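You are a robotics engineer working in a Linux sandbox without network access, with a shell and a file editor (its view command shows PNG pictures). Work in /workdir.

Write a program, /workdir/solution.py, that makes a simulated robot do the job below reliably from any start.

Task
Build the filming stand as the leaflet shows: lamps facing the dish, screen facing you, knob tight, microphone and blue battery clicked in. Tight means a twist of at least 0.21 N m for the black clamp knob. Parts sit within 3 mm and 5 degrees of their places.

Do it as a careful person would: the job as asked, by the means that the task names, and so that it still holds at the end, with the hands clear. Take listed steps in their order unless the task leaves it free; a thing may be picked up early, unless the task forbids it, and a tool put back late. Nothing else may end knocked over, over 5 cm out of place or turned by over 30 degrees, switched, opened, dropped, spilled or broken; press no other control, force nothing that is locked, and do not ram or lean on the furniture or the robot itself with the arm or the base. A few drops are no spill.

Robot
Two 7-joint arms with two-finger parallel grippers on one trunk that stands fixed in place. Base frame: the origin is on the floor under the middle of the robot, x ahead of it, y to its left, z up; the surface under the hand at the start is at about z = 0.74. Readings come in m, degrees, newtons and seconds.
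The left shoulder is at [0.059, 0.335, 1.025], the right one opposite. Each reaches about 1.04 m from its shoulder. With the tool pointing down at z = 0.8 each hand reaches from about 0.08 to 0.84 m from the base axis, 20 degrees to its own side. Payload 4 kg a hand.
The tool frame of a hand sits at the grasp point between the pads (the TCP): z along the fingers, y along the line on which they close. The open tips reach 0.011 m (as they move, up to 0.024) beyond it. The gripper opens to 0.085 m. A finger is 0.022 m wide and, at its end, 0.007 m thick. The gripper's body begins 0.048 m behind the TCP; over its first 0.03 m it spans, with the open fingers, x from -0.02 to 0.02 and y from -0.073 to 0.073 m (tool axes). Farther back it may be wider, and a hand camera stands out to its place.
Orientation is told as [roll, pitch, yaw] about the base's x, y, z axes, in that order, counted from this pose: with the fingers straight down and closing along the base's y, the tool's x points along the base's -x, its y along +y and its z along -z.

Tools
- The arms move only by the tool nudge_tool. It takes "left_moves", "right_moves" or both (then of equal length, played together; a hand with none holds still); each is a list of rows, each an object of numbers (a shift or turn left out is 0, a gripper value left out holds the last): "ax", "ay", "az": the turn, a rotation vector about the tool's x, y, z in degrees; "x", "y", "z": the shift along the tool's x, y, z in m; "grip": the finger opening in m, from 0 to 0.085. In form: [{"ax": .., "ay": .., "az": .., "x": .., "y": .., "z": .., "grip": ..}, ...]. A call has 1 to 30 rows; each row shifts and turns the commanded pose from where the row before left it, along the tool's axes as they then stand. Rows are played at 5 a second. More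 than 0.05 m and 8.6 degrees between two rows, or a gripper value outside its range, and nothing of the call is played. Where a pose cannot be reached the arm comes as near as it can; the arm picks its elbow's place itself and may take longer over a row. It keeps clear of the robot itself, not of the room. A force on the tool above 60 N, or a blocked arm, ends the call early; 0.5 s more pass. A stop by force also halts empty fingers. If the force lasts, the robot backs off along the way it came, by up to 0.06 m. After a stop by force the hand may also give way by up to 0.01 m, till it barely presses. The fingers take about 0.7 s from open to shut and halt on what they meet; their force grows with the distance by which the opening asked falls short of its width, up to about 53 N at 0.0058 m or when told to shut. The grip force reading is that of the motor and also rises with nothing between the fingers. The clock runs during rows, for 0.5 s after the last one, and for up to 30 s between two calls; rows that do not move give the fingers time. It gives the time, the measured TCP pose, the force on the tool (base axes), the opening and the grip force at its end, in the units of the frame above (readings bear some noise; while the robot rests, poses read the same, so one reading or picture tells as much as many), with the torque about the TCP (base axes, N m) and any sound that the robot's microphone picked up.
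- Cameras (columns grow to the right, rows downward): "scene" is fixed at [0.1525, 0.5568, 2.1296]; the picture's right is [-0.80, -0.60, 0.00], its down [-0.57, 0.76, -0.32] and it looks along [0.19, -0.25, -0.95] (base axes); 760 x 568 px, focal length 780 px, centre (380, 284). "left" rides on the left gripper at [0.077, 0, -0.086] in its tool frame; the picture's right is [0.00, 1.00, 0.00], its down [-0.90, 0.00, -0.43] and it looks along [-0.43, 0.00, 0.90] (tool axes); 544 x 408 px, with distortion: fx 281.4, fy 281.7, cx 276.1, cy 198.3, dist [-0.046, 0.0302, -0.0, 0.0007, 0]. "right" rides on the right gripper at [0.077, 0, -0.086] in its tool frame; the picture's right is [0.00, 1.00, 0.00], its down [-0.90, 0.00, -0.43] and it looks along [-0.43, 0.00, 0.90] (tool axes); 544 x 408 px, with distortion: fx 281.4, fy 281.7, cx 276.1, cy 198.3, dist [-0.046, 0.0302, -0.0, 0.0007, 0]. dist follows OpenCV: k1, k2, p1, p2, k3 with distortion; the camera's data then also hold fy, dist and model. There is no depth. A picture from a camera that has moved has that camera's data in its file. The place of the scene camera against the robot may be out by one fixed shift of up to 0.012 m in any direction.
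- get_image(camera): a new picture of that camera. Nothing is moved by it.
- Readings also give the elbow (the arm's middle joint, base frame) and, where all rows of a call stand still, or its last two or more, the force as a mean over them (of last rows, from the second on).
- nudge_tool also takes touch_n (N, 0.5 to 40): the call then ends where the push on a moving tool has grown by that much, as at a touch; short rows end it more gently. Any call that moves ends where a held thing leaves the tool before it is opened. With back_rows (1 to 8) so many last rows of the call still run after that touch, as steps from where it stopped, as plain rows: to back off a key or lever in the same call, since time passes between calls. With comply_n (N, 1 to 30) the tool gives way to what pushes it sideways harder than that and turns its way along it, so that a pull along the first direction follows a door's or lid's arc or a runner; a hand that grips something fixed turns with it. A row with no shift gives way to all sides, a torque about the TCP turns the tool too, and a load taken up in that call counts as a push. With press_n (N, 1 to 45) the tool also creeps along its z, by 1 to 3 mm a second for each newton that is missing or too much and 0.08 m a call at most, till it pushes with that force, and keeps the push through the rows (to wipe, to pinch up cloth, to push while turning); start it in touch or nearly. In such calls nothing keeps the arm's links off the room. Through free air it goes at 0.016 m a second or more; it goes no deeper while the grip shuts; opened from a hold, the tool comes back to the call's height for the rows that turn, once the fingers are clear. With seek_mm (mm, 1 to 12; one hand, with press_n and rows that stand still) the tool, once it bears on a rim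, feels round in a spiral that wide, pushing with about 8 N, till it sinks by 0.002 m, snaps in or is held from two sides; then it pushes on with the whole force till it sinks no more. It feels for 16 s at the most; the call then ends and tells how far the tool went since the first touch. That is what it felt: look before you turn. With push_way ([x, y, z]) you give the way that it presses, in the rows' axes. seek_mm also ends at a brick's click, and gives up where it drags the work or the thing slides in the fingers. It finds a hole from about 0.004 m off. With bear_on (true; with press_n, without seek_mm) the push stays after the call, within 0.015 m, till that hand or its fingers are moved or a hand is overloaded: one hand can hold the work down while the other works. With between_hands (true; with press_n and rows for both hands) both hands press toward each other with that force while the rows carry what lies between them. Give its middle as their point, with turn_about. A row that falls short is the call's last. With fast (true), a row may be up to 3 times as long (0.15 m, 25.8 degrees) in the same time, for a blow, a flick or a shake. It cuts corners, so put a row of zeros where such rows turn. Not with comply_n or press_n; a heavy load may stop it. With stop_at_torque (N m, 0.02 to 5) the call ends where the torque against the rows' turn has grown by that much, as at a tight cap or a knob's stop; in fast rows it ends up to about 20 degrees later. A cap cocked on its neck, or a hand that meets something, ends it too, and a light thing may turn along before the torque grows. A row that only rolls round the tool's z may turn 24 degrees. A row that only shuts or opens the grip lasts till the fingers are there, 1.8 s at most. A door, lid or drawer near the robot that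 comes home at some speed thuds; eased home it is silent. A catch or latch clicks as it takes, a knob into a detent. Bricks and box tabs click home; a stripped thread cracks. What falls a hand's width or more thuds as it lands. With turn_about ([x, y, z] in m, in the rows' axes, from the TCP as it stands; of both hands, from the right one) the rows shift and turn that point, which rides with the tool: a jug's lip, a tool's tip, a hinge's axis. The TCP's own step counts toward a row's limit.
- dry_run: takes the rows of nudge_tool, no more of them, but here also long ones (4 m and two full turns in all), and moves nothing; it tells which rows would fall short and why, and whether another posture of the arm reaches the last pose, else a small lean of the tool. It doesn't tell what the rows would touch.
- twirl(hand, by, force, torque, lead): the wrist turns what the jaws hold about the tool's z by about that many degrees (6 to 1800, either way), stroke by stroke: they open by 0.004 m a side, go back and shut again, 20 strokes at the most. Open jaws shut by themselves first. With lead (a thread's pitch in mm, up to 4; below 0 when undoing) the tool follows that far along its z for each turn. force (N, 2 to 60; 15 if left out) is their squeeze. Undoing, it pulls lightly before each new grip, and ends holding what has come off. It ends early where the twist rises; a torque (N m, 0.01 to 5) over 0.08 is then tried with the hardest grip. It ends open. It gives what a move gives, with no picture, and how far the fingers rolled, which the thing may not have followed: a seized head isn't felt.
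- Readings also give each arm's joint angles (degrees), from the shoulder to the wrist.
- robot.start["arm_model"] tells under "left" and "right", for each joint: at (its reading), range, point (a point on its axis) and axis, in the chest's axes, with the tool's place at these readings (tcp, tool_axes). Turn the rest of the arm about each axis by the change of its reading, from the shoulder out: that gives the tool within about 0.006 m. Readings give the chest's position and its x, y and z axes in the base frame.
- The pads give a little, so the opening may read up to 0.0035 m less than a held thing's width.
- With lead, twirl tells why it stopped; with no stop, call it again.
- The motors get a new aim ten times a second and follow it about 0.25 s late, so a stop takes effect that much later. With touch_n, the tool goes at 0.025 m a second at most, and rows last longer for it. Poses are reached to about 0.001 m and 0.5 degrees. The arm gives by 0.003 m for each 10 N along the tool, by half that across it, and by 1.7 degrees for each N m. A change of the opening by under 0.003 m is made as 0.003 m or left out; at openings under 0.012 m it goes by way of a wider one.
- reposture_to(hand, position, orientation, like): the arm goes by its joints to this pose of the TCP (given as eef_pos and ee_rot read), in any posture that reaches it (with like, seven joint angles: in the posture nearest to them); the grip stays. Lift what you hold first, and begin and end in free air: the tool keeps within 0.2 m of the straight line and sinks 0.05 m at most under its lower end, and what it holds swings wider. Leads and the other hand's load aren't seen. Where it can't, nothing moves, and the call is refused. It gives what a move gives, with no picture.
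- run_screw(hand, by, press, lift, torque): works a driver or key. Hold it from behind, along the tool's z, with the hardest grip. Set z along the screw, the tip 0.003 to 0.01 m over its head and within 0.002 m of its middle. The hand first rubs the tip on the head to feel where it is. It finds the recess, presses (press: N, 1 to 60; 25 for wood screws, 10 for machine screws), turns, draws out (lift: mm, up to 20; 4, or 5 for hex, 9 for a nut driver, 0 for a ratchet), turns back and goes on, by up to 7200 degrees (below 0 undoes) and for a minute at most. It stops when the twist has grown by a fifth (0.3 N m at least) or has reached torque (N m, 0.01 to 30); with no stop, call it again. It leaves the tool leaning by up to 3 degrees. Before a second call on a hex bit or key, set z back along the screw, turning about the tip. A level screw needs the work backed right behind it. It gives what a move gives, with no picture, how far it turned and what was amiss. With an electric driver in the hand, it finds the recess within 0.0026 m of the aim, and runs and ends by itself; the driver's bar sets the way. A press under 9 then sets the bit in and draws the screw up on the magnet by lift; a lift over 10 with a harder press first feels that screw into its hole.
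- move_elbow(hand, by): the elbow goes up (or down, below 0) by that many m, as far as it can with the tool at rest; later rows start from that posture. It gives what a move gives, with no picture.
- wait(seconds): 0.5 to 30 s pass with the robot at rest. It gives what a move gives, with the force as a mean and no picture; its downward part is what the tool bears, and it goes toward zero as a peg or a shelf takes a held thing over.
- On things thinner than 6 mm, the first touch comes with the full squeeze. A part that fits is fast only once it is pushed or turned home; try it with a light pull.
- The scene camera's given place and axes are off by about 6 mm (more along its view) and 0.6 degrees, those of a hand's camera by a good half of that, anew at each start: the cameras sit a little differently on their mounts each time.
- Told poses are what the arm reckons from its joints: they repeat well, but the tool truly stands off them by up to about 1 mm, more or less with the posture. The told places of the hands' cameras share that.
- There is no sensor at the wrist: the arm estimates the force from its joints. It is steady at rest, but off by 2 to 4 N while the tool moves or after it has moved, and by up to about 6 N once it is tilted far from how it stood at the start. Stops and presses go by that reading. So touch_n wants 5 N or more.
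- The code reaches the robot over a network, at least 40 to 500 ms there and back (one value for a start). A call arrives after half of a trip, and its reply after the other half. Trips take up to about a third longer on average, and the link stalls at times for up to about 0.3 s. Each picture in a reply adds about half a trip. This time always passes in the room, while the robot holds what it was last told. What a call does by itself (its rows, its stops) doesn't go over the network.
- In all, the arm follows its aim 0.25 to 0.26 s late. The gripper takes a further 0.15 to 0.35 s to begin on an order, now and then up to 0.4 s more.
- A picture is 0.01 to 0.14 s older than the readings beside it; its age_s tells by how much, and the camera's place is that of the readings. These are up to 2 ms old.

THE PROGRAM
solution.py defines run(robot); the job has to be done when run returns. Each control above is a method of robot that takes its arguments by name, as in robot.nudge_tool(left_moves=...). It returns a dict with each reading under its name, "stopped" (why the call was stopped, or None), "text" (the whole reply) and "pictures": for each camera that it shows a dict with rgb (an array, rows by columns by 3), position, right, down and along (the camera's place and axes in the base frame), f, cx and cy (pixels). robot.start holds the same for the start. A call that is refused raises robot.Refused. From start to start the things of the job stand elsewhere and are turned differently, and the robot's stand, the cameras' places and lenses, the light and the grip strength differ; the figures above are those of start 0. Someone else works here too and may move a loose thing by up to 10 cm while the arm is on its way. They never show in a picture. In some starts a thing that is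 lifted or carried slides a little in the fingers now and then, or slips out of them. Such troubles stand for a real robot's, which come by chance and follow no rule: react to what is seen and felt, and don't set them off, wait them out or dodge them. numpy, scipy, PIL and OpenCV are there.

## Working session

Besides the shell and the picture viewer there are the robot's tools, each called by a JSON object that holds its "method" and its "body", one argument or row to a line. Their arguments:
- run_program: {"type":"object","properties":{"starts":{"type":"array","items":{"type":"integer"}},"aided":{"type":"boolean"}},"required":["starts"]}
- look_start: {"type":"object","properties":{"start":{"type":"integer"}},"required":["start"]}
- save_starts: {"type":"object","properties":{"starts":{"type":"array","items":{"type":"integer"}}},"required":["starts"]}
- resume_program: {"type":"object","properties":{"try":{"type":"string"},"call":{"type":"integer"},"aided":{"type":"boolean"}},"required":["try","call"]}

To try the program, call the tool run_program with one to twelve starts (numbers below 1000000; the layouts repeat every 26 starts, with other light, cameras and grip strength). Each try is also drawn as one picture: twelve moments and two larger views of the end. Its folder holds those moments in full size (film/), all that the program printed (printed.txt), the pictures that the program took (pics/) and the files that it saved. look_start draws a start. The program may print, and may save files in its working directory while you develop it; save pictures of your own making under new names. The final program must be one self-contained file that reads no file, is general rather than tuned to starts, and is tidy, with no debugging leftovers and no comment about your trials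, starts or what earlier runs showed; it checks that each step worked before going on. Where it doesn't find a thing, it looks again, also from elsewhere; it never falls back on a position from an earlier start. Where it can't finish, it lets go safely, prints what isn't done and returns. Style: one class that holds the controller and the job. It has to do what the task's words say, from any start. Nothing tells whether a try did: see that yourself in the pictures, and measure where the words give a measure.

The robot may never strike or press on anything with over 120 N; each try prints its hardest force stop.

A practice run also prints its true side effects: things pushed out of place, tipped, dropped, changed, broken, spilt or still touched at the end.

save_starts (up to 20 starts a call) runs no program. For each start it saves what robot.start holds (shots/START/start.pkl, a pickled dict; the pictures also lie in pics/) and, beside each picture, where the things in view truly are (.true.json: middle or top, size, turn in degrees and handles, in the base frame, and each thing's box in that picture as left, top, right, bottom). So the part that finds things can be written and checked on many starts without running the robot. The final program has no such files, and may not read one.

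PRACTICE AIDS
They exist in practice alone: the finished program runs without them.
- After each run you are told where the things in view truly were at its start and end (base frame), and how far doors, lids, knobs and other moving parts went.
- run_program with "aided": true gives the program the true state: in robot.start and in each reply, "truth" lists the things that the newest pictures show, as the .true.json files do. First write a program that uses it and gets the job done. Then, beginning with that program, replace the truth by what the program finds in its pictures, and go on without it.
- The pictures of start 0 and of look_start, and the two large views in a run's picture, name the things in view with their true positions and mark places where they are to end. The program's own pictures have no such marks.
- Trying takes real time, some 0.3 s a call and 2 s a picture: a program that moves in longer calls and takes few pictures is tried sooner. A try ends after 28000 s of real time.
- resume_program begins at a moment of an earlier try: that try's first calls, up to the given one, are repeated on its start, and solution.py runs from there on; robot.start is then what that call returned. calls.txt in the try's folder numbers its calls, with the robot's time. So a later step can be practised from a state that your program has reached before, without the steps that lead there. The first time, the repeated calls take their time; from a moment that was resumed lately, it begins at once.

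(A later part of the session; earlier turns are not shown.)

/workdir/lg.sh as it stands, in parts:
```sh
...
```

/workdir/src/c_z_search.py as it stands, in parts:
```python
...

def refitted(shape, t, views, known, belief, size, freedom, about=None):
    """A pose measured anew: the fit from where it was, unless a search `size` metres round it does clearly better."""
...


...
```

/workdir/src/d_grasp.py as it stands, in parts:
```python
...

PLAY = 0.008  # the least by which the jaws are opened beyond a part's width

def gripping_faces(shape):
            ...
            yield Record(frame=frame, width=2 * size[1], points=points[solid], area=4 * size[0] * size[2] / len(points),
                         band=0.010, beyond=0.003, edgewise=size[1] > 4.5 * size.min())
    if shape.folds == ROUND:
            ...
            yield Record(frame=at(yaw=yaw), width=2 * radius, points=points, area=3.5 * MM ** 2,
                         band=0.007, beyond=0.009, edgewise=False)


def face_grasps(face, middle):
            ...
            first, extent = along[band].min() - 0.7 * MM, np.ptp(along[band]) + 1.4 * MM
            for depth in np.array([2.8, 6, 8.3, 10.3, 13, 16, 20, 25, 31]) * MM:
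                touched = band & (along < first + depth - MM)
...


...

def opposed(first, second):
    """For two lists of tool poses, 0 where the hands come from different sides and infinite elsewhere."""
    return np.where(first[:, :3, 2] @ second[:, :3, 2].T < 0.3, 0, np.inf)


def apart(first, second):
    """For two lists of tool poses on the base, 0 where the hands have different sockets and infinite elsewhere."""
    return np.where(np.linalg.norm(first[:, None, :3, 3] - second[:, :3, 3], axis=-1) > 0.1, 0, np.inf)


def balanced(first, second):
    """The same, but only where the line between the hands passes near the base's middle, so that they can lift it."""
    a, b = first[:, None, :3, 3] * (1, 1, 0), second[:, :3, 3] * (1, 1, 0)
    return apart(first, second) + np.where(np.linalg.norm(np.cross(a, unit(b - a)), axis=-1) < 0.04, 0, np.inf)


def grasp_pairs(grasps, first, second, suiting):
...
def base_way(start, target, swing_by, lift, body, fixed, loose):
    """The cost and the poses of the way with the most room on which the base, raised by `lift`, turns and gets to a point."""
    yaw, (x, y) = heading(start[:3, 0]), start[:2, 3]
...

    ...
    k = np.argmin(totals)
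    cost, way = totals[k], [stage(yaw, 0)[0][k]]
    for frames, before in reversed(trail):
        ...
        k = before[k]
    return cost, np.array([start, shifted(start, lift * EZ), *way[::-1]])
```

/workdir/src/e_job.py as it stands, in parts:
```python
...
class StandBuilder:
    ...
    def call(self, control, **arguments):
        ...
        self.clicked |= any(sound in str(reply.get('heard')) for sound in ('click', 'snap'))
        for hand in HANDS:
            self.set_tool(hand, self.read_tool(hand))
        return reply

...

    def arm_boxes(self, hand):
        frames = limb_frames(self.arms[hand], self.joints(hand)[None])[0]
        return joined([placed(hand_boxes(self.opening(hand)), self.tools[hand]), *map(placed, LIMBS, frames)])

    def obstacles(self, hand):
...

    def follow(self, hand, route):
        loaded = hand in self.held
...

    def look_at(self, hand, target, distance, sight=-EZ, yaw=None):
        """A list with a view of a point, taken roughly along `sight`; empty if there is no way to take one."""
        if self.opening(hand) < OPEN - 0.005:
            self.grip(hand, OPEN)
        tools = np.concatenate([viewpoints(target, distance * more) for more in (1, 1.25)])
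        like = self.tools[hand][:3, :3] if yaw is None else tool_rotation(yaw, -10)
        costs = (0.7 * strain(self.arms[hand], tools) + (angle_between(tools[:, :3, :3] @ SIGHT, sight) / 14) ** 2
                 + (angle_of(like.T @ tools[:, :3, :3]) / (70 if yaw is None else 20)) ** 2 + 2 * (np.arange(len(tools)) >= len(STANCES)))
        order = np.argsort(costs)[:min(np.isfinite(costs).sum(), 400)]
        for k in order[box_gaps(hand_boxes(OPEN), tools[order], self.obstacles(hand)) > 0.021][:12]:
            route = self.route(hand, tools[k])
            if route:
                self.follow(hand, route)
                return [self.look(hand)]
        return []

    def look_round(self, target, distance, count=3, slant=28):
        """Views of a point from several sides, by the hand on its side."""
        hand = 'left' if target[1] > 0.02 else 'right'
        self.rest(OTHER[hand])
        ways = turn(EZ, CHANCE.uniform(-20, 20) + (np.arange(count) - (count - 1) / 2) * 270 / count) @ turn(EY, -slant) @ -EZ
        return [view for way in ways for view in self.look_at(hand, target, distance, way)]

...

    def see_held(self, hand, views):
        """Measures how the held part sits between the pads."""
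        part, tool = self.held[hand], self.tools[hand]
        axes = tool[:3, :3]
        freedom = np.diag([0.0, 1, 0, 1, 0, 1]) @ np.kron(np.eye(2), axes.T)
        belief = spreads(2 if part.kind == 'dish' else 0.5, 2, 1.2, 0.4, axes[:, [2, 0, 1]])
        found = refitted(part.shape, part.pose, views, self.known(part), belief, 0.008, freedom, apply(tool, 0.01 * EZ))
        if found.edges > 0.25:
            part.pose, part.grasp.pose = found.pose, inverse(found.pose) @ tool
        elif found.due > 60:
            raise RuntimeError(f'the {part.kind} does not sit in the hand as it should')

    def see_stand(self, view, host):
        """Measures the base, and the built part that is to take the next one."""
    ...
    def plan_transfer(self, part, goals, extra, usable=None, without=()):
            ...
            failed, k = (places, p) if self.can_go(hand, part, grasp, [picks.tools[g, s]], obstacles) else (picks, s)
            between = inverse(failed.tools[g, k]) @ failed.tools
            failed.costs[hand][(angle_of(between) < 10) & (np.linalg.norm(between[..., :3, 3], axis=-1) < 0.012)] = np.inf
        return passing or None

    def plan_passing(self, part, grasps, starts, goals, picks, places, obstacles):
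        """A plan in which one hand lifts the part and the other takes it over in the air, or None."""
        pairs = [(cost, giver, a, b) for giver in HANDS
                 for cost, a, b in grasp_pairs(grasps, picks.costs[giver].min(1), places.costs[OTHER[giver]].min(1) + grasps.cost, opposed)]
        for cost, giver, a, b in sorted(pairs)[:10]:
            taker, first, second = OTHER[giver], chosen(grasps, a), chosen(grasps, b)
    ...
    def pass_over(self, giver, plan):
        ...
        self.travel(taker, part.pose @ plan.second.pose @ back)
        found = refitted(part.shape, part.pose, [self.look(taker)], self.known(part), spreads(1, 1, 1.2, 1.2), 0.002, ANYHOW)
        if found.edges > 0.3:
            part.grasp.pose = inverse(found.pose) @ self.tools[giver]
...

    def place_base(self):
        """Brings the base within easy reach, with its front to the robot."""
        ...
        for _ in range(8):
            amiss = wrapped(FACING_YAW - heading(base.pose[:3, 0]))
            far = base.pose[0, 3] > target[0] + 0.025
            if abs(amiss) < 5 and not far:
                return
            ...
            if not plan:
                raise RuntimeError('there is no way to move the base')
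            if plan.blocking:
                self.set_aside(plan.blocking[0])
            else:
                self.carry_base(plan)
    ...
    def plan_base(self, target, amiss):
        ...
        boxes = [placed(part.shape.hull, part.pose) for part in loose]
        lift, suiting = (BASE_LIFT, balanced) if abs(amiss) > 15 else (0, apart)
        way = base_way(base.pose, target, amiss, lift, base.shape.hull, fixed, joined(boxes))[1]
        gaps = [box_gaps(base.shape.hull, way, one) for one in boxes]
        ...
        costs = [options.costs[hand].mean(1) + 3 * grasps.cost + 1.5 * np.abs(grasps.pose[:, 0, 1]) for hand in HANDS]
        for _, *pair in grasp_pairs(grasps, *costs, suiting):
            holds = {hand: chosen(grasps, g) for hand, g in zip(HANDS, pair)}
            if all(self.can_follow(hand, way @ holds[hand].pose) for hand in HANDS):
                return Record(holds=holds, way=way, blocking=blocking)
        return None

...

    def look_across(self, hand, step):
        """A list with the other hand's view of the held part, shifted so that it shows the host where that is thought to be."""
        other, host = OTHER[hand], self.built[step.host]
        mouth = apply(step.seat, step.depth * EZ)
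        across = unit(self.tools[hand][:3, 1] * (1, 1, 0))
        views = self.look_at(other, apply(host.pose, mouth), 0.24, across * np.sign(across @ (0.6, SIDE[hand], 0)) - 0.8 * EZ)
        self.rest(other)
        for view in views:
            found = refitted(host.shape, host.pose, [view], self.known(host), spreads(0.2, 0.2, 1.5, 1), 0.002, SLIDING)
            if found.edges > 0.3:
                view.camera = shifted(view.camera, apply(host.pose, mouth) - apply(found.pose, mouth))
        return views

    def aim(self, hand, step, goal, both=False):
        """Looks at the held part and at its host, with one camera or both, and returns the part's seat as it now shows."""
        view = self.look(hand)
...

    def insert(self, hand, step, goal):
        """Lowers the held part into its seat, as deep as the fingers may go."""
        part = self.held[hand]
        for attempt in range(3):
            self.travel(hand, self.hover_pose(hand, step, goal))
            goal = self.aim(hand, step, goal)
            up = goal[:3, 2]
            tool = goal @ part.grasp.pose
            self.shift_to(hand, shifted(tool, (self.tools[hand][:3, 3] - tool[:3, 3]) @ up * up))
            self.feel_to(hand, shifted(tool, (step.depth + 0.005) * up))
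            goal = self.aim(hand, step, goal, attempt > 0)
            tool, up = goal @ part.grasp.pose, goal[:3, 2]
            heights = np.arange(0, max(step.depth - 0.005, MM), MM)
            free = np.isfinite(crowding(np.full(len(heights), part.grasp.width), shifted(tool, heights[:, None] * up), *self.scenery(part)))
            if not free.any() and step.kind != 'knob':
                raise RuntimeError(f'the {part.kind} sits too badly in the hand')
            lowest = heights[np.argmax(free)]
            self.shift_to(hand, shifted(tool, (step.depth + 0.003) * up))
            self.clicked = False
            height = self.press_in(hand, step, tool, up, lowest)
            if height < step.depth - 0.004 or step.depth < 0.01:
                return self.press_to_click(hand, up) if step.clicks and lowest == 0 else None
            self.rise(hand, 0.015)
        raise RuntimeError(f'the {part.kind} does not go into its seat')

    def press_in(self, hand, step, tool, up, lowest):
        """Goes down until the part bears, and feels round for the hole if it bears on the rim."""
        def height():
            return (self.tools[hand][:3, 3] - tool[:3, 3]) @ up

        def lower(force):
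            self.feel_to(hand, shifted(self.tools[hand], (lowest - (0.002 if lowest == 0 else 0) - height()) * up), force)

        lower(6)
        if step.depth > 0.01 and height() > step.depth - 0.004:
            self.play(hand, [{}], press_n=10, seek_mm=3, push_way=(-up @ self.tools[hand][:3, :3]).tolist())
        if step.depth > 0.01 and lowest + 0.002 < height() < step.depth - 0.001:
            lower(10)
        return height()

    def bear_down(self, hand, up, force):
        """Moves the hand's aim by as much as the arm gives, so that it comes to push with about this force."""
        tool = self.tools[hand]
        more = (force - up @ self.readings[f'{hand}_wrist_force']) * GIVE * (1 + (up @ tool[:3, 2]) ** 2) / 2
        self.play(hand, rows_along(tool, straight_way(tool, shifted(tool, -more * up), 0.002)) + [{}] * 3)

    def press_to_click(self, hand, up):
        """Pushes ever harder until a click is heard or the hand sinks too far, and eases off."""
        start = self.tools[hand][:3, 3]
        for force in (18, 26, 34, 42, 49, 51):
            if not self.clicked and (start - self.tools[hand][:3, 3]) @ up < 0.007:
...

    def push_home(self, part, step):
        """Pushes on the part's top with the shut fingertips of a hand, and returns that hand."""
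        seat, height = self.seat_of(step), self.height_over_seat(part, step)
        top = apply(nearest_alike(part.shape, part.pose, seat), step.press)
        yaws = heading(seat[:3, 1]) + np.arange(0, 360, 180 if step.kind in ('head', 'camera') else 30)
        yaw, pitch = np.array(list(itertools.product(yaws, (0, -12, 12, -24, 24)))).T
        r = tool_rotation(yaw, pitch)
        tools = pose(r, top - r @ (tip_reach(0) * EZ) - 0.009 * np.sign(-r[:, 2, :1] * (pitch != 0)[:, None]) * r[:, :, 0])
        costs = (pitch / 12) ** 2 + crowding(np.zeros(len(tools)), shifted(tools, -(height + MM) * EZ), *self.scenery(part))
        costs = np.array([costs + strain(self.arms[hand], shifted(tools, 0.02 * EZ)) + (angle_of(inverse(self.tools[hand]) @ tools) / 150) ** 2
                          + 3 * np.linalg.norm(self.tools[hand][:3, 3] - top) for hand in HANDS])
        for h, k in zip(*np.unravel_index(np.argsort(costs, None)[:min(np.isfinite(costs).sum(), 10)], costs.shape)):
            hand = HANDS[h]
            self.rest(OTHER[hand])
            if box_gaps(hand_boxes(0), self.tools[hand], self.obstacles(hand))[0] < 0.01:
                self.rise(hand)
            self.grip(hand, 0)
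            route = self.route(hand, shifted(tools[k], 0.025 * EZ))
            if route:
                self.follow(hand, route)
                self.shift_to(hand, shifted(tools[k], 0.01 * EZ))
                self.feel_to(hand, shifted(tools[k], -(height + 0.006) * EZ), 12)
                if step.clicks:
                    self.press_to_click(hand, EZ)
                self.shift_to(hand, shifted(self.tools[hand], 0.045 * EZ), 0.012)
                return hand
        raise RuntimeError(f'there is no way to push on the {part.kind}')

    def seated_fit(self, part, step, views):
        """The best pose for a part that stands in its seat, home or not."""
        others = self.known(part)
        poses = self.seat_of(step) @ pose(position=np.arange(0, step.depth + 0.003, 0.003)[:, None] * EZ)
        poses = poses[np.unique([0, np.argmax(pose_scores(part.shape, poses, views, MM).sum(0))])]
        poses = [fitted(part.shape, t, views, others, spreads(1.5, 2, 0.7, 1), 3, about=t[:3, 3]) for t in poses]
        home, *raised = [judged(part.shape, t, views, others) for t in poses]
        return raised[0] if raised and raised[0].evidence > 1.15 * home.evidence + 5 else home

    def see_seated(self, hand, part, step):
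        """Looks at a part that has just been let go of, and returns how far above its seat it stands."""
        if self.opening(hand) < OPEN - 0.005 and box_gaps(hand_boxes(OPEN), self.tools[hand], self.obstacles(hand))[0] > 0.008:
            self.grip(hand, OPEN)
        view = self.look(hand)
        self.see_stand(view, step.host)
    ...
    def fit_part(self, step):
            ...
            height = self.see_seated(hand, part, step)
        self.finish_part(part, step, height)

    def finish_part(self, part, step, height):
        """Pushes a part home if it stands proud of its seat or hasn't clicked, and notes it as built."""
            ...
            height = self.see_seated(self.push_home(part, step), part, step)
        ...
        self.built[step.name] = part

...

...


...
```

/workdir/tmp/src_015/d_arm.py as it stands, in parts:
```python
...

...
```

View /workdir/tmp/m.png

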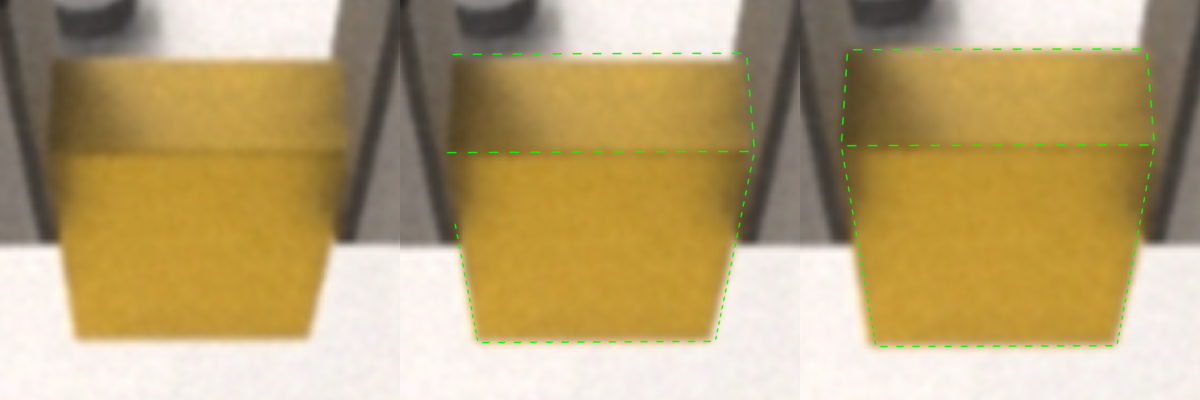

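```bash
cd /workdir && cat > tmp/e5.py <<'EOF'
from tmp.ed import *
f='e_job.py'
# --- round faces need a deeper hold
sub('d_grasp.py',"band=0.010, beyond=0.003, edgewise","band=0.010, least=2.8, beyond=0.003, edgewise")
sub('d_grasp.py',"band=0.007, beyond=0.009, edgewise","band=0.007, least=4.4, beyond=0.009, edgewise")
sub('d_grasp.py',"np.array([2.8, 6, 8.3,","np.array([face.least, 6, 8.3,")
sub('c_z_search.py',"def refitted(shape,",'''def across_sight(views, point):
    """A matrix that takes out of a change of pose what the views can't tell: for one view, the shift along its sight."""
    sight = np.r_[0, 0, 0, unit(point - views[0].camera[:3, 3])] * (len(views) == 1)
    return np.eye(6) - np.outer(sight, sight)


def refitted(shape,''')
redef(f,'see_held','''
    def see_held(self, hand, views):
        """Measures how the held part sits between the pads."""
        part, tool = self.held[hand], self.tools[hand]
        axes, pads = tool[:3, :3], apply(tool, 0.01 * EZ)
        freedom = np.diag([0.0, 1, 0, 1, 0, 1]) @ np.kron(np.eye(2), axes.T) @ across_sight(views, apply(part.pose, part.shape.middle))
        belief = spreads(2 if part.kind == 'dish' else 0.5, 2, 0.9 * len(views), 0.4, axes[:, [2, 0, 1]])
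        found = refitted(part.shape, part.pose, views, self.known(part), belief, 0.008, freedom, pads)
        if found.edges > 0.25:
            part.pose, part.grasp.pose = found.pose, inverse(found.pose) @ tool
        elif found.due > 60:
            raise RuntimeError(f'the {part.kind} does not sit in the hand as it should')
''')
sub(f,"""        found = refitted(part.shape, part.pose, [self.look(taker)], self.known(part), spreads(1, 1, 1.2, 1.2), 0.002, ANYHOW)
""","""        views = [self.look(taker)]
        self.see_held(giver, [self.look(giver), *views])
        freedom = across_sight(views, apply(part.pose, part.shape.middle))
        found = refitted(part.shape, part.pose, views, self.known(part), spreads(1, 1, 0.8, 0.8), 0.002, freedom)
""")
# --- viewpoints that are not screened
redef(f,'look_at','''
    def look_at(self, hand, target, distance, sight=-EZ, yaw=None):
        """A list with a view of a point, taken roughly along `sight`; empty if there is no way to take one."""
        if self.opening(hand) < OPEN - 0.005:
            self.grip(hand, OPEN)
        tools, obstacles = np.concatenate([viewpoints(target, distance * more) for more in (1, 1.25)]), self.obstacles(hand)
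        like = self.tools[hand][:3, :3] if yaw is None else tool_rotation(yaw, -10)
        sights = tools[:, :3, :3] @ SIGHT
        costs = (0.7 * strain(self.arms[hand], tools) + (angle_between(sights, sight) / 14) ** 2
                 + (angle_of(like.T @ tools[:, :3, :3]) / (70 if yaw is None else 20)) ** 2
                 + 2 * (np.arange(len(tools)) >= len(STANCES)))
        if yaw is None:
            costs += 8 * boxes_hide(obstacles, target - distance * sights, target - 0.03 * sights, -2 * MM)
        order = np.argsort(costs)[:min(np.isfinite(costs).sum(), 500)]
        order = order[box_gaps(hand_boxes(OPEN), tools[order], obstacles) > 0.021]
        for tool in best_distinct(ANY_TOOL, tools[order], -costs[order], 0.04, 12):
            route = self.route(hand, tool)
            if route:
                self.follow(hand, route)
                return [self.look(hand)]
        return []
''')
sub('d_grasp.py',"PLAY = 0.008  #","ANY_TOOL = Record(middle=np.zeros(3), radius=0.1, symmetries=np.eye(4)[None])  # to tell tool poses apart\nPLAY = 0.008  #")
redef(f,'look_across','''
    def look_across(self, hand, step):
        """A list with the other hand's view of the held part, shifted so that it shows the host where that is thought to be."""
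        other, host = OTHER[hand], self.built[step.host]
        mouth = apply(step.seat, (step.depth + 0.004) * EZ)
        across = unit(self.tools[hand][:3, 1] * (1, 1, 0))
        sight = across * np.sign(across @ (0.6, SIDE[hand], 0)) - 0.8 * EZ
        views = self.look_at(other, apply(host.pose, mouth), 0.22, sight)
        self.rest(other)
        for view in views:
            found = refitted(host.shape, host.pose, [view], self.known(host), spreads(0.05, 0.05, 1.5, 0.5), 0.002, SLIDING)
            if found.edges > 0.3:
                view.camera = shifted(view.camera, apply(host.pose, mouth) - apply(found.pose, mouth))
        return views
''')
redef(f,'aim','''
    def aim(self, hand, step, goal, both):
        """Looks at the held part and at its host, with one camera or both; returns the part's seat as it now shows."""
        view = self.look(hand)
        self.see_stand(view, step.host)
        self.see_held(hand, [view, *(self.look_across(hand, step) if both else [])])
        return nearest_alike(self.held[hand].shape, self.seat_of(step), goal)
''')
redef(f,'insert','''
    def insert(self, hand, step, goal):
        """Lowers the held part into its seat, as deep as the fingers may go."""
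        part = self.held[hand]
        for _ in range(3):
            self.travel(hand, self.hover_pose(hand, step, goal))
            goal = self.aim(hand, step, goal, False)
            tool, up = goal @ part.grasp.pose, self.seat_of(step)[:3, 2]
            self.shift_to(hand, shifted(tool, (self.tools[hand][:3, 3] - tool[:3, 3]) @ up * up))
            if self.feel_to(hand, shifted(tool, (step.depth + 0.006) * up)) > 0.003:
                self.shift_to(hand, shifted(self.tools[hand], 0.005 * up))
            goal = self.aim(hand, step, goal, True)
            tool, up = goal @ part.grasp.pose, self.seat_of(step)[:3, 2]
            heights = np.arange(0, max(step.depth - 0.006, MM), MM)
            widths = np.full(len(heights), part.grasp.width)
            free = np.isfinite(crowding(widths, shifted(tool, heights[:, None] * up), *self.scenery(part)))
            if not free.any() and step.kind != 'knob':
                raise RuntimeError(f'the {part.kind} sits too badly in the hand')
            self.shift_to(hand, shifted(tool, (step.depth + 0.003) * up))
            self.clicked = False
            if self.press_in(hand, step, tool, up, heights[np.argmax(free)]):
                return
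            self.rise(hand, 0.015)
        raise RuntimeError(f'the {part.kind} does not go into its seat')
''')
redef(f,'press_in','''
    def press_in(self, hand, step, tool, up, lowest):
        """Goes down to the lowest height over `tool`, feeling round for the hole if need be; tells whether the part is in."""
        part = self.held[hand]

        def height():
            return (self.tools[hand][:3, 3] - tool[:3, 3]) @ up

        def lower(force):
            aside = apply(part.pose, part.shape.middle) - apply(tool @ inverse(part.grasp.pose), part.shape.middle)
            self.feel_to(hand, shifted(tool, aside + ((lowest or -0.002) - aside @ up) * up), force)

        lower(6)
        if step.depth < 0.01:
            return True
        if height() > max(step.depth - 0.007, lowest + 0.002):
            self.play(hand, [{}], press_n=10, seek_mm=3, push_way=(-up @ self.tools[hand][:3, :3]).tolist())
        if lowest + 0.002 < height() < step.depth - 0.001:
            lower(11)
        if height() > max(0.6 * step.depth, lowest + 0.002):
            return False
        if step.clicks and not lowest:
            self.press_to_click(hand, up)
        return True
''')
redef(f,'push_home','''
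    def push_home(self, part, step):
        """Pushes on the part's top with shut fingertips; returns the hand and the part's height over its seat as felt."""
        seat, height = self.seat_of(step), self.height_over_seat(part, step)
        top = apply(nearest_alike(part.shape, part.pose, seat), step.press)
        yaws = heading(seat[:3, 1]) + np.arange(0, 360, 180 if step.kind in ('head', 'camera') else 30)
        yaw, pitch = np.array(list(itertools.product(yaws, (0, -12, 12, -24, 24)))).T
        r = tool_rotation(yaw, pitch)
        tools = pose(r, top - r @ (tip_reach(0) * EZ) - 0.011 * np.sign(-r[:, 2, :1] * (pitch != 0)[:, None]) * r[:, :, 0])
        costs = (pitch / 12) ** 2 + crowding(np.zeros(len(tools)), shifted(tools, -(height + MM) * EZ), *self.scenery(part))
        costs = np.array([costs + strain(self.arms[hand], shifted(tools, 0.02 * EZ)) + 3 * np.linalg.norm(self.tools[hand][:3, 3] - top)
                          + (angle_of(inverse(self.tools[hand]) @ tools) / 150) ** 2 for hand in HANDS])
        for h, k in zip(*np.unravel_index(np.argsort(costs, None)[:min(np.isfinite(costs).sum(), 30)], costs.shape)):
            hand, above = HANDS[h], shifted(tools[k], 0.025 * EZ)
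            if self.route_from_rest(hand, above, hand_boxes(0), joined(self.scenery())):
                break
        else:
            raise RuntimeError(f'there is no way to push on the {part.kind}')
        self.rest(OTHER[hand])
        if box_gaps(hand_boxes(0), self.tools[hand], self.obstacles(hand))[0] < 0.01:
            self.rise(hand)
        self.grip(hand, 0)
        self.travel(hand, above)
        self.shift_to(hand, shifted(tools[k], 0.01 * EZ))
        home = shifted(tools[k], -height * EZ)
        self.feel_to(hand, shifted(home, -0.006 * EZ), 10)
        if step.clicks:
            self.press_to_click(hand, EZ)
        elif self.tools[hand][2, 3] > home[2, 3] + 0.0015:
            self.bear_down(hand, EZ, 24)
        felt = self.tools[hand][2, 3] - home[2, 3]
        self.shift_to(hand, shifted(self.tools[hand], 0.045 * EZ), 0.012)
        return hand, felt
''')
sub(f,"    def follow(self, hand, route):",'''    def route_from_rest(self, hand, goal, body, obstacles):
        """The route that the arm would take from its resting posture, or None."""
        arm, easy = self.arms[hand], np.array(EASY_POSTURES[hand], float)
        joints = followed(arm, easy, straight_way(forward(arm, easy[None])[0][0], self.rest_pose(hand)))[-1]
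        return plan_route(arm, joints, self.rest_pose(hand), goal, body, obstacles)

    def follow(self, hand, route):''')
redef(f,'seated_fit','''
    def seated_fit(self, part, step, views):
        """The best pose for a part that stands in its seat, upright or leaning in its play, home or not."""
        others, lean = self.known(part), np.degrees(MM / max(step.depth, 0.014))
        leans = pose(np.array([turn(EX, a) @ turn(EY, b) for a in (0, -lean, lean) for b in (0, -lean, lean)]))
        pivot = pose(position=step.depth / 2 * EZ)
        heights = pose(position=np.arange(0, step.depth + 0.003, 0.003)[:, None, None] * EZ)
        poses = self.seat_of(step) @ pivot @ leans @ inverse(pivot) @ heights
        scores = pose_scores(part.shape, poses.reshape(-1, 4, 4), views, MM).sum(0).reshape(poses.shape[:2]) - 0.01 * angle_of(leans)
        poses = [poses[k, np.argmax(scores[k])] for k in np.unique([0, np.argmax(scores.max(1))])]
        poses = [fitted(part.shape, t, views, others, spreads(1.5, 2, 0.7, 1), 3, about=t[:3, 3]) for t in poses]
        home, *raised = [judged(part.shape, t, views, others) for t in poses]
        return raised[0] if raised and raised[0].evidence > 1.15 * home.evidence + 5 else home
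''')
redef(f,'finish_part','''
    def finish_part(self, part, step, height):
        """Pushes a part home if it stands proud of its seat or hasn't clicked, and notes it as built."""
        if step.kind not in ('dish', 'knob') and np.isfinite(height) and (height > 0.002 or step.clicks and not self.clicked):
            hand, felt = self.push_home(part, step)
            part.doubtful = True
            height = self.see_seated(hand, part, step)
            if abs(felt) < 0.002 and np.isfinite(height):
                part.pose, height = shifted(part.pose, -height * EZ), 0
        if height > (0.005 if step.kind == 'dish' else 0.003):
            part.jammed = not (step.clicks and self.clicked)
            raise RuntimeError(f'the {part.kind} is not home')
        if step.clicks and not self.clicked:
            raise RuntimeError(f'the {part.kind} did not click')
        part.pose = shifted(part.pose, -height * EZ)
        self.built[step.name] = part
''')
EOF
python tmp/e5.py && python - <<'EOF'
from dev import *
r='016_start70';st=state(r,'reflector_card');b=StandBuilder.__new__(StandBuilder);vars(b).update(vars(st))
for key in ('0137_010','0144_011'):
    c=case(r,key);b.built['base'].pose=[k[1] for k in c.known if k[0] is SHAPES['base']][0]
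    p=[p for p in b.parts if p.kind=='card'][0];f=b.seated_fit(p,STEPS[0],c.views);print(diff(c.t,f.pose),brief(f))
EOF
```

```text
[-0.1 -0.5  0.2][-3.4 -0.3  0.1] [559.3  18.5 755.2] [ -3.4  -0.3 -91.7] due=271 e=0.65 c=0.92 ev=111 lead=9.00
[-0.6 -0.8  0.2][-3.7  2.7 -0.1] [559.   19.  755.2] [ -3.7   2.7 -92. ] due=907 e=0.53 c=0.96 ev=258 lead=9.00
```

```bash
cd /workdir && cat > tmp/e6.py <<'EOF'
from tmp.ed import *
f='e_job.py'
sub(f,"""        others, lean = self.known(part), np.degrees(MM / max(step.depth, 0.014))
        leans = pose(np.array([turn(EX, a) @ turn(EY, b) for a in (0, -lean, lean) for b in (0, -lean, lean)]))
""","""        others = self.known(part)
        play = np.degrees(MM / step.depth) * (np.ptp(part.shape.corners, axis=0) < 0.025)
        leans = pose(np.array([turn(EX, a * play[1]) @ turn(EY, b * play[0]) for a in (0, -1, 1) for b in (0, -1, 1)]))
""")
sub('d_arm.py',"def strain(arm, tools):",'''def arm_boxes(arm, joints, tool, opening):
    return joined([placed(hand_boxes(opening), tool), *map(placed, LIMBS, limb_frames(arm, joints[None])[0])])


def strain(arm, tools):''')
redef(f,'arm_boxes','''
    def arm_boxes(self, hand):
        return arm_boxes(self.arms[hand], self.joints(hand), self.tools[hand], self.opening(hand))
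''')
redef('d_grasp.py','opposed','''
def opposed(first, second):
    """For two lists of tool poses, whether the hands come from different sides."""
    return first[:, :3, 2] @ second[:, :3, 2].T < 0.3
''')
redef('d_grasp.py','apart','''
def apart(first, second):
    """For two lists of tool poses on the base, whether the hands have different sockets and lean away from each other."""
    between = first[:, None, :3, 3] - second[:, :3, 3]
    wrists = between - 0.25 * (first[:, None, :3, 2] - second[:, :3, 2])
    return (np.linalg.norm(between, axis=-1) > 0.1) & (np.linalg.norm(wrists, axis=-1) > 0.17)
''')
redef('d_grasp.py','balanced','''
def balanced(first, second):
    """The same, but only where the line between the hands passes near the base's middle, so that they can lift it."""
    a, b = first[:, None, :3, 3] * (1, 1, 0), second[:, :3, 3] * (1, 1, 0)
    return apart(first, second) & (np.linalg.norm(np.cross(a, unit(b - a)), axis=-1) < 0.04)
''')
redef('d_grasp.py','grasp_pairs','''
def grasp_pairs(grasps, first, second, suiting, room):
    """Pairs of grasps, from two lists of costs, that two hands can have on a part with room between them; cheapest first."""
    a, b = [np.argsort(costs)[:min(np.isfinite(costs).sum(), 500)] for costs in (first, second)]
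    i, j = np.nonzero(suiting(grasps.pose[a], grasps.pose[b]))
    order = np.argsort(first[a[i]] + second[b[j]])[:40000]
    a, b = a[i[order]], b[j[order]]
    between, gaps = inverse(grasps.pose[a]) @ grasps.pose[b], np.zeros(len(a))
    for widths in np.unique(np.c_[grasps.width[a], grasps.width[b]], axis=0):
        index = np.nonzero((grasps.width[a] == widths[0]) & (grasps.width[b] == widths[1]))[0]
        one, two = [joined([finger_boxes(width), finger_boxes(min(width + 0.014, OPEN))]) for width in widths]
        index = index[box_gaps(some(two, [0, 1, 4, 5]), between[index], some(one, [0, 1, 4, 5]), 0.005) > 0.004][:1500]
        one, two = [hand_boxes(min(width + 0.014, OPEN)) for width in widths]
        gaps[index] = box_gaps(two, between[index], one, room + 0.008)
    costs = np.where(gaps > room, first[a] + second[b] + ((room + 0.008 - gaps) / 0.006) ** 2, np.inf)
    while np.isfinite(costs).any():
        k = np.argmin(costs)
        yield costs[k], a[k], b[k]
        alike = [are_alike(grasps.pose[side], grasps.pose[side[k]]) for side in (a, b)]
        costs[alike[0] & alike[1]] = np.inf
''')
sub('d_grasp.py',"def opposed(first, second):",'''def are_alike(tools, tool):
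    """Whether tool poses are so near to one that they are not worth trying after it."""
    between = inverse(tool) @ tools
    return (angle_of(between) < 10) & (np.linalg.norm(between[..., :3, 3], axis=-1) < 0.012)


def opposed(first, second):''')
sub(f,"""            between = inverse(failed.tools[g, k]) @ failed.tools
            failed.costs[hand][(angle_of(between) < 10) & (np.linalg.norm(between[..., :3, 3], axis=-1) < 0.012)] = np.inf
""","""            failed.costs[hand][are_alike(failed.tools, failed.tools[g, k])] = np.inf
""")
sub(f,"""        pairs = [(cost, giver, a, b) for giver in HANDS
                 for cost, a, b in grasp_pairs(grasps, picks.costs[giver].min(1), places.costs[OTHER[giver]].min(1) + grasps.cost, opposed)]
""","""        pairs = []
        for giver in HANDS:
            costs = picks.costs[giver].min(1), places.costs[OTHER[giver]].min(1) + grasps.cost
            pairs += [(cost, giver, a, b) for cost, a, b in itertools.islice(grasp_pairs(grasps, *costs, opposed, 0.004), 10)]
""")
sub('d_grasp.py',"""    cost, way = totals[k], [stage(yaw, 0)[0][k]]""","""    way = [stage(yaw, 0)[0][k]]""")
sub('d_grasp.py',"return cost, np.array([start,","return np.array([start,")
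sub('d_grasp.py','"""The cost and the poses of the way','"""The poses of the way')
sub(f,"joined(boxes))[1]","joined(boxes))")
sub(f,"""        for _, *pair in grasp_pairs(grasps, *costs, suiting):
            holds = {hand: chosen(grasps, g) for hand, g in zip(HANDS, pair)}
            if all(self.can_follow(hand, way @ holds[hand].pose) for hand in HANDS):
                return Record(holds=holds, way=way, blocking=blocking)
""","""        for _, *pair in itertools.islice(grasp_pairs(grasps, *costs, suiting, 0.025), 40):
            for order in (1, -1):
                holds = {hand: chosen(grasps, g) for hand, g in zip(HANDS[::order], pair[::order])}
                if self.can_carry(holds, way):
                    return Record(holds=holds, way=way, blocking=blocking)
""")
redef(f,'can_follow','''
    def can_carry(self, holds, way):
        """Whether the arms, one after the other, can get from their resting postures to the base and along its way."""
        scenery, arms = joined(self.scenery()), []
        for hand, hold in holds.items():
            tools, arm = way @ hold.pose, self.arms[hand]
            above = shifted(cleared(hand_boxes(OPEN), tools[0], scenery), 0.005 * EZ)
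            route = self.route_from_rest(hand, above, hand_boxes(OPEN), joined([scenery, *[boxes[0] for boxes in arms]]), 0.025)
            track = route and followed(arm, route.joints, tools)
            if track is None:
                return False
            arms.append([arm_boxes(arm, joints, tool, hold.width + 0.022) for joints, tool in zip(track, tools)])
        return all(box_gaps(one, np.eye(4), other)[0] > 0.005 for one, other in zip(*arms))
''')
sub(f,"def route_from_rest(self, hand, goal, body, obstacles):","def route_from_rest(self, hand, goal, body, obstacles, margin=0.02):")
sub(f,"self.rest_pose(hand), goal, body, obstacles)","self.rest_pose(hand), goal, body, obstacles, margin)")
sub(f,"""        for hand in HANDS:
            self.reach_round(hand, base, plan.holds[hand])
""","""        for hand, hold in plan.holds.items():
            self.reach_round(hand, base, hold)
""")
sub(f,"""            far = base.pose[0, 3] > target[0] + 0.025
            if abs(amiss) < 5 and not far:""","""            far = base.pose[0, 3] > target[0] + 0.04
            if abs(amiss) < 10 and not far:""")
sub(f,"""        self.persist('base', self.place_base)
""","""        try:
            self.persist('base', self.place_base)
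        except RuntimeError as trouble:
            print(trouble)
""")
sub(f,"""        undone = [step.name for step in STEPS if step.name not in self.built]
""","""        undone = [step.name for step in STEPS if step.name not in self.built]
        if 'base' in self.built and abs(self.base_amiss()) > 20:
            undone.append('turning the screen to the front')
""")
sub(f,"amiss = wrapped(FACING_YAW - heading(base.pose[:3, 0]))","amiss = self.base_amiss()")
sub(f,"    def place_base(self):",'''    def base_amiss(self):
        """By how many degrees the base has to turn to face the robot."""
        return wrapped(FACING_YAW - heading(self.built['base'].pose[:3, 0]))

    def place_base(self):''')
EOF
python tmp/e6.py; python - <<'EOF'
import re
p='/workdir/tmp/sim.py';s=open(p).read()
s=s.replace("    def look(s,hand): return None","    def look(s,hand): return Record(camera=s.tools[hand]@MOUNT)\n    def look_across(s,hand,step):\n        v=super().look_across(hand,step);m=apply(s.seat_of(step),step.depth*EZ)\n        s.notes.append('x%d'%angle_between(v[0].camera[:3,3]-m,(s.tools[hand]@MOUNT)[:3,3]-m) if v else 'NOVIEW');return v")
s=s.replace("s.notes.append(' '.join(show(g.pose) for g in plan.holds.values())+' to '+show(plan.way[-1]))","s.notes.append('to '+show(plan.way[-1]))")
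s=s.replace("""s.out.append(f"{name}[{time.time()-t:.0f}s {' '.join(dict.fromkeys(s.notes))}]")""","""s.out.append(f"{''.join(w[:3] for w in name.split())}[{'%ds '%(time.time()-t) if time.time()-t>15 else ''}{' '.join(dict.fromkeys(s.notes))}]")""")
s=s.replace("""s.notes.append(f"{plan.hand[0]}{'>' if plan.second else ''} c{plan.cost:.0f} t{tilt(plan.start@plan.grasp.pose)}/{tilt(plan.goal@g.pose)}{' EDGE' if g.edgewise else ''}")""","""s.notes.append(f"{plan.hand[0]}{'>' if plan.second else ''}{plan.cost:.0f}{' EDGE' if g.edgewise else ''}")""")
open(p,'w').write(s)
EOF
nproc; (for s in 52 61 64 65 67 70 75 56; do timeout 560 python tmp/sim.py 016_start$s > tmp/sim_$s.txt 2>&1 & done; wait); cat tmp/sim_{52,61,64,65,67,70,75,56}.txt | cut -c1-700
```

```text
2
== 016_start52
Traceback (most recent call last):
  File "/workdir/tmp/sim.py", line 58, in <module>
    c=[t['centre'] for t in truths(int(r.split('start')[-1])) if t['kind']==p.kind][0];p.pose=pose(position=np.array(c)-p.shape.middle);p.doubtful=False
      ~~~~~~~~~~~~~~~~~~~~~~~~~~~~~~~~~~~~~~~~~~~~~~~~~~~~~~~~~~~~~~~~~~~~~~~~~~~~~^^^
IndexError: list index out of range
== 016_start61
The filming stand is built.
bas[to [559.2  79.2 740. ] [  0.   0. -90.]] refcar[l0 REPOSTURE SHORT x43] dis[l1 x46] mon[l0 x38] powban[l0 x53] lefsta[l1 x32] rigsta[l1 x32] leflam[l0 x40] riglam[r0 SHORT x45] lefdif[r7 EDGE x53] rigdif[r6 EDGE SHORT x71] leflambat[r3 x63] riglambat[r>7 SHORT x53] col[l1 SHORT REPOSTURE x33] boo[l1 x52] kno[l1 x69] mic[r>6 SHORT x50] cam[r6 REPOSTURE x101] win[l1 SHORT x69] blubat[19s r5 aside blue battery r>7 SHORT x43] clock 838 calls 373
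== 016_start64
The filming stand is built.
bas[] refcar[l0 SHORT x44] dis[l1 x45] mon[l0 x39] powban[l1 x65] lefsta[l0 x37] rigsta[l0 SHORT x57] leflam[l0 SHORT x45] riglam[r>5 SHORT x43] lefdif[r2 x41] rigdif[r2 x42] leflambat[r1 SHORT REPOSTURE x63] riglambat[r1 SHORT x69] col[l0 x55] boo[l1 x53] kno[l3 x70] mic[r5 x59] cam[r3 x80] win[r6 x77] blubat[r>13 x76] clock 675 calls 319
== 016_start65
The filming stand is built.
bas[to [545.6  68.2 740. ] [  0.   0. -90.]] refcar[l0 SHORT x36] dis[l1 x41] mon[l0 x35] powban[l0 x70] lefsta[l1 SHORT x36] rigsta[l1 x32] leflam[l0 x40] riglam[r0 SHORT x45] lefdif[r3 SHORT x60] rigdif[r3 x36] leflambat[l2 x26] riglambat[r1 x70] col[l1 x34] boo[l1 x32] kno[24s l2 aside knob r>6 x69] mic[r>6 x50] cam[r1 x62] win[r2 x69] blubat[r>7 SHORT x43] clock 773 calls 356
== 016_start67
base: there is no way for the right hand
base: there is no way for the right hand
base: there is no way for the right hand
base: there is no way for the right hand
base: there is no way for the right hand
The filming stand is built.
bas[23s to [499.1  78.4 740. ] [  0.   0. -90.] REPOSTURE] refcar[l0 SHORT REPOSTURE x37] dis[l1 x40] mon[l0 x39] powban[l>5 SHORT x37] lefsta[l0 SHORT x35] rigsta[l0 SHORT x56] leflam[l0 SHORT x39] riglam[r1 SHORT x48] lefdif[r2 x45] rigdif[r2 x43] leflambat[r2 SHORT REPOSTURE x61] riglambat[r2 x70] col[l0 x54] boo[l0 x55] kno[l2 SHORT x61] mic[r>7 SHORT x37] cam[l1 x76] win[r1 x76] blubat[r>8 SHORT x57] clock 896 calls 393
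== 016_start70
The filming stand is built.
bas[to [547.5  25.9 740. ] [  0.   0. -90.]] refcar[l0 SHORT x36] dis[l1 x41] mon[l0 x35] powban[l>5 x37] lefsta[l0 SHORT x35] rigsta[l0 SHORT x61] leflam[l0 SHORT x39] riglam[r>5 SHORT x43] lefdif[r2 x38] rigdif[r2 x43] leflambat[r1 x63] riglambat[r1 SHORT x68] col[l0 x54] boo[l1 x46] kno[l1 x61] mic[r6 x94] cam[r3 x78] win[r1 x47] blubat[r8 x54] clock 708 calls 334
== 016_start75
base: the base did not come all the way
base: the base did not come all the way
base: the base did not come all the way
base: the base did not come all the way
base: the base did not come all the way
base: the base did not come all the way
gave up on the base
The filming stand is built.
bas[109s to [587.7 -25.5 740. ] [  0.   0. -90.]] refcar[l0 SHORT REPOSTURE x36] dis[l1 x41] mon[l0 x36] powban[l>7 REPOSTURE x37] lefsta[l1 x33] rigsta[l1 x32] leflam[r0 SHORT REPOSTURE x40] riglam[r1 x48] lefdif[r3 x46] rigdif[r3 x50] leflambat[r1 SHORT REPOSTURE x69] riglambat[r>6 x57] col[l1 x34] boo[l1 x62] kno[l4 aside knob r3 x71] mic[r5 SHORT x33] cam[r>6 SHORT x68] win[r2 x69] blubat[r>7 SHORT x68] clock 2528 calls 1133
== 016_start56
The filming stand is built.
bas[to [472.  -24.6 740. ] [  0.   0. -90.]] refcar[l0 SHORT REPOSTURE x70] dis[l1 x34] mon[l0 SHORT x39] powban[l0 SHORT x74] lefsta[l0 SHORT x40] rigsta[l0 x64] leflam[r0 REPOSTURE x69] riglam[r0 SHORT x67] lefdif[r2 x43] rigdif[r2 x43] leflambat[r1 SHORT x60] riglambat[r1 SHORT x69] col[l0 SHORT x54] boo[l1 x55] kno[l2 x71] mic[r>6 SHORT x37] cam[r1 x76] win[r1 x47] blubat[r>8 x54] clock 771 calls 347
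```

```bash
cd /workdir && cat > tmp/e7.py <<'EOF'
from tmp.ed import *
f='e_job.py'
sub(f,"""        for hand in HANDS:
            self.rest(hand)
        for hand, hold""","""        for hand in HANDS:
            self.unwind(hand)
        for hand, hold""")
sub(f,"""                raise RuntimeError('there is no way to move the base')
""","""                raise RuntimeError('there is no way to move the base')
            if abs(amiss) < 10 and base.pose[0, 3] - plan.way[-1, 0, 3] < 0.03:
                return
""")
p='/workdir/tmp/sim.py'
sub(p,"s.notes.append('SHORT')","s.notes.append('SHORT'+h[0]+('e' if e>.004 else 'q%d'%np.argmax((q<s.arms[h].limits[0])|(q>s.arms[h].limits[1])))+':'+next(fr.name for fr in traceback.extract_stack()[::-1] if fr.name not in ('call','play','play_together','travel')))")
sub(p,"""            c=[t['centre'] for t in truths(int(r.split('start')[-1])) if t['kind']==p.kind][0];""","""            c=([t['centre'] for t in truths(int(r.split('start')[-1])) if t['kind']==p.kind]+[(0.6,-0.45,0.76)])[0];""")
EOF
python tmp/e7.py; python - <<'EOF'
from dev import *
st=state('016_start52');print([(p.kind) for p in st.parts if p.pose is None])
EOF
(for s in 67 75; do timeout 560 python tmp/sim.py 016_start$s > tmp/sim_$s.txt 2>&1 & done; wait); cat tmp/sim_{67,75}.txt | cut -c1-900
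```

```text
['knob']
== 016_start67
The filming stand is built.
bas[to [499.1  78.4 740. ] [  0.   0. -90.] REPOSTURE] refcar[l0 SHORTre:follow REPOSTURE x37] dis[l1 x40] mon[l0 x39] powban[l>5 SHORTle:follow x37] lefsta[l0 SHORTre:follow x35] rigsta[l0 SHORTre:follow x56] leflam[l0 SHORTre:follow x39] riglam[r1 SHORTle:follow x48] lefdif[r2 x45] rigdif[r2 x38] leflambat[r2 x61] riglambat[r2 x70] col[l0 x54] boo[l0 x55] kno[l2 SHORTre:follow x61] mic[r>7 SHORTle:follow SHORTre:follow x41] cam[l1 x68] win[r1 SHORTle:follow REPOSTURE x76] blubat[r>8 x64] clock 787 calls 354
== 016_start75
The filming stand is built.
bas[to [587.7 -25.5 740. ] [  0.   0. -90.] REPOSTURE] refcar[l0 SHORTre:follow x43] dis[l1 x46] mon[l0 x38] powban[l>7 x41] lefsta[l1 x36] rigsta[l1 x32] leflam[r0 SHORTle:follow x69] riglam[r1 SHORTle:follow x48] lefdif[r3 x46] rigdif[r3 x45] leflambat[r1 SHORTle:follow x69] riglambat[r>6 x57] col[l1 x34] boo[l1 x62] kno[l4 aside knob r3 x71] mic[r5 SHORTre:follow x33] cam[r>6 SHORTre:follow x68] win[r2 x69] blubat[r>7 SHORTre:follow x68] clock 863 calls 380
```

```bash
cd /workdir && sed -i 's/for _ in range(3): q,e=joint_step/for _ in range(5): q,e=joint_step/' tmp/sim.py && python - <<'EOF'
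from dev import *
r='016_start62';st=state(r,'end');print({k:show(v.pose) for k,v in st.furniture.items()})
V=views(r);print(len(V))
it=[(v.shape,v.pose) for v in st.furniture.values()]
save([tile(v,it,full=True)[::1] for v in V[2:6]],2)
print([(t['kind'],t['centre'],t.get('turn')) for t in truths(62) if t['kind']=='base'])
EOF
W=200 ./lg.sh 016_start55 'left lamp' 30 | grep -vE "^ *#" | head -12; grep -E "find_in head|look_closer head" -A1 runs/016_start55/log.txt | head -8 | cut -c1-170
```

```text
{'beige tray': '[ 542.4 -335.5  740. ] [  0.    0.  -91.8]', 'base': '[506.3  -5.5 740. ] [  0.    0.  170.1]'}
10
[('base', [0.505, -0.007, 0.772], None)]
===== left lamp after call 324 real=796
> find_again head@None
 > find_in head@None [22] [0.43 0.6 ] [0.96 0.72]
 > find_in head@None [28] [ 0.43 -0.6 ] [0.96 0.72]
 < find_in cpu=4.9 found([ 552.2 -103.5  750. ][  -0.   -0. -128.] due=3438 e=0.71 c=0.66 lead=0.53)
 > find_in head@None [28] [ 0.43 -0.6 ] [0.96 0.72]
 < find_in cpu=13.7 found([ 625.9 -424.4  760. ][ 88.2  -0.7 -24.2] due=1992 e=0.45 c=0.56 lead=0.13)
--
 > look_closer head@[ 625.9 -424.4  760. ][ 88.2  -0.7 -24.2]
  #65 t=153 nudge r n=7 {'fast': True} p=[ 640.5 -353.8  841.8] r=[-0. 35. 75.] F=[-1.2  1.1 -1.5] w=85.3 g=0 q=[  28   63   37   58    0   78 -110]  
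--
```

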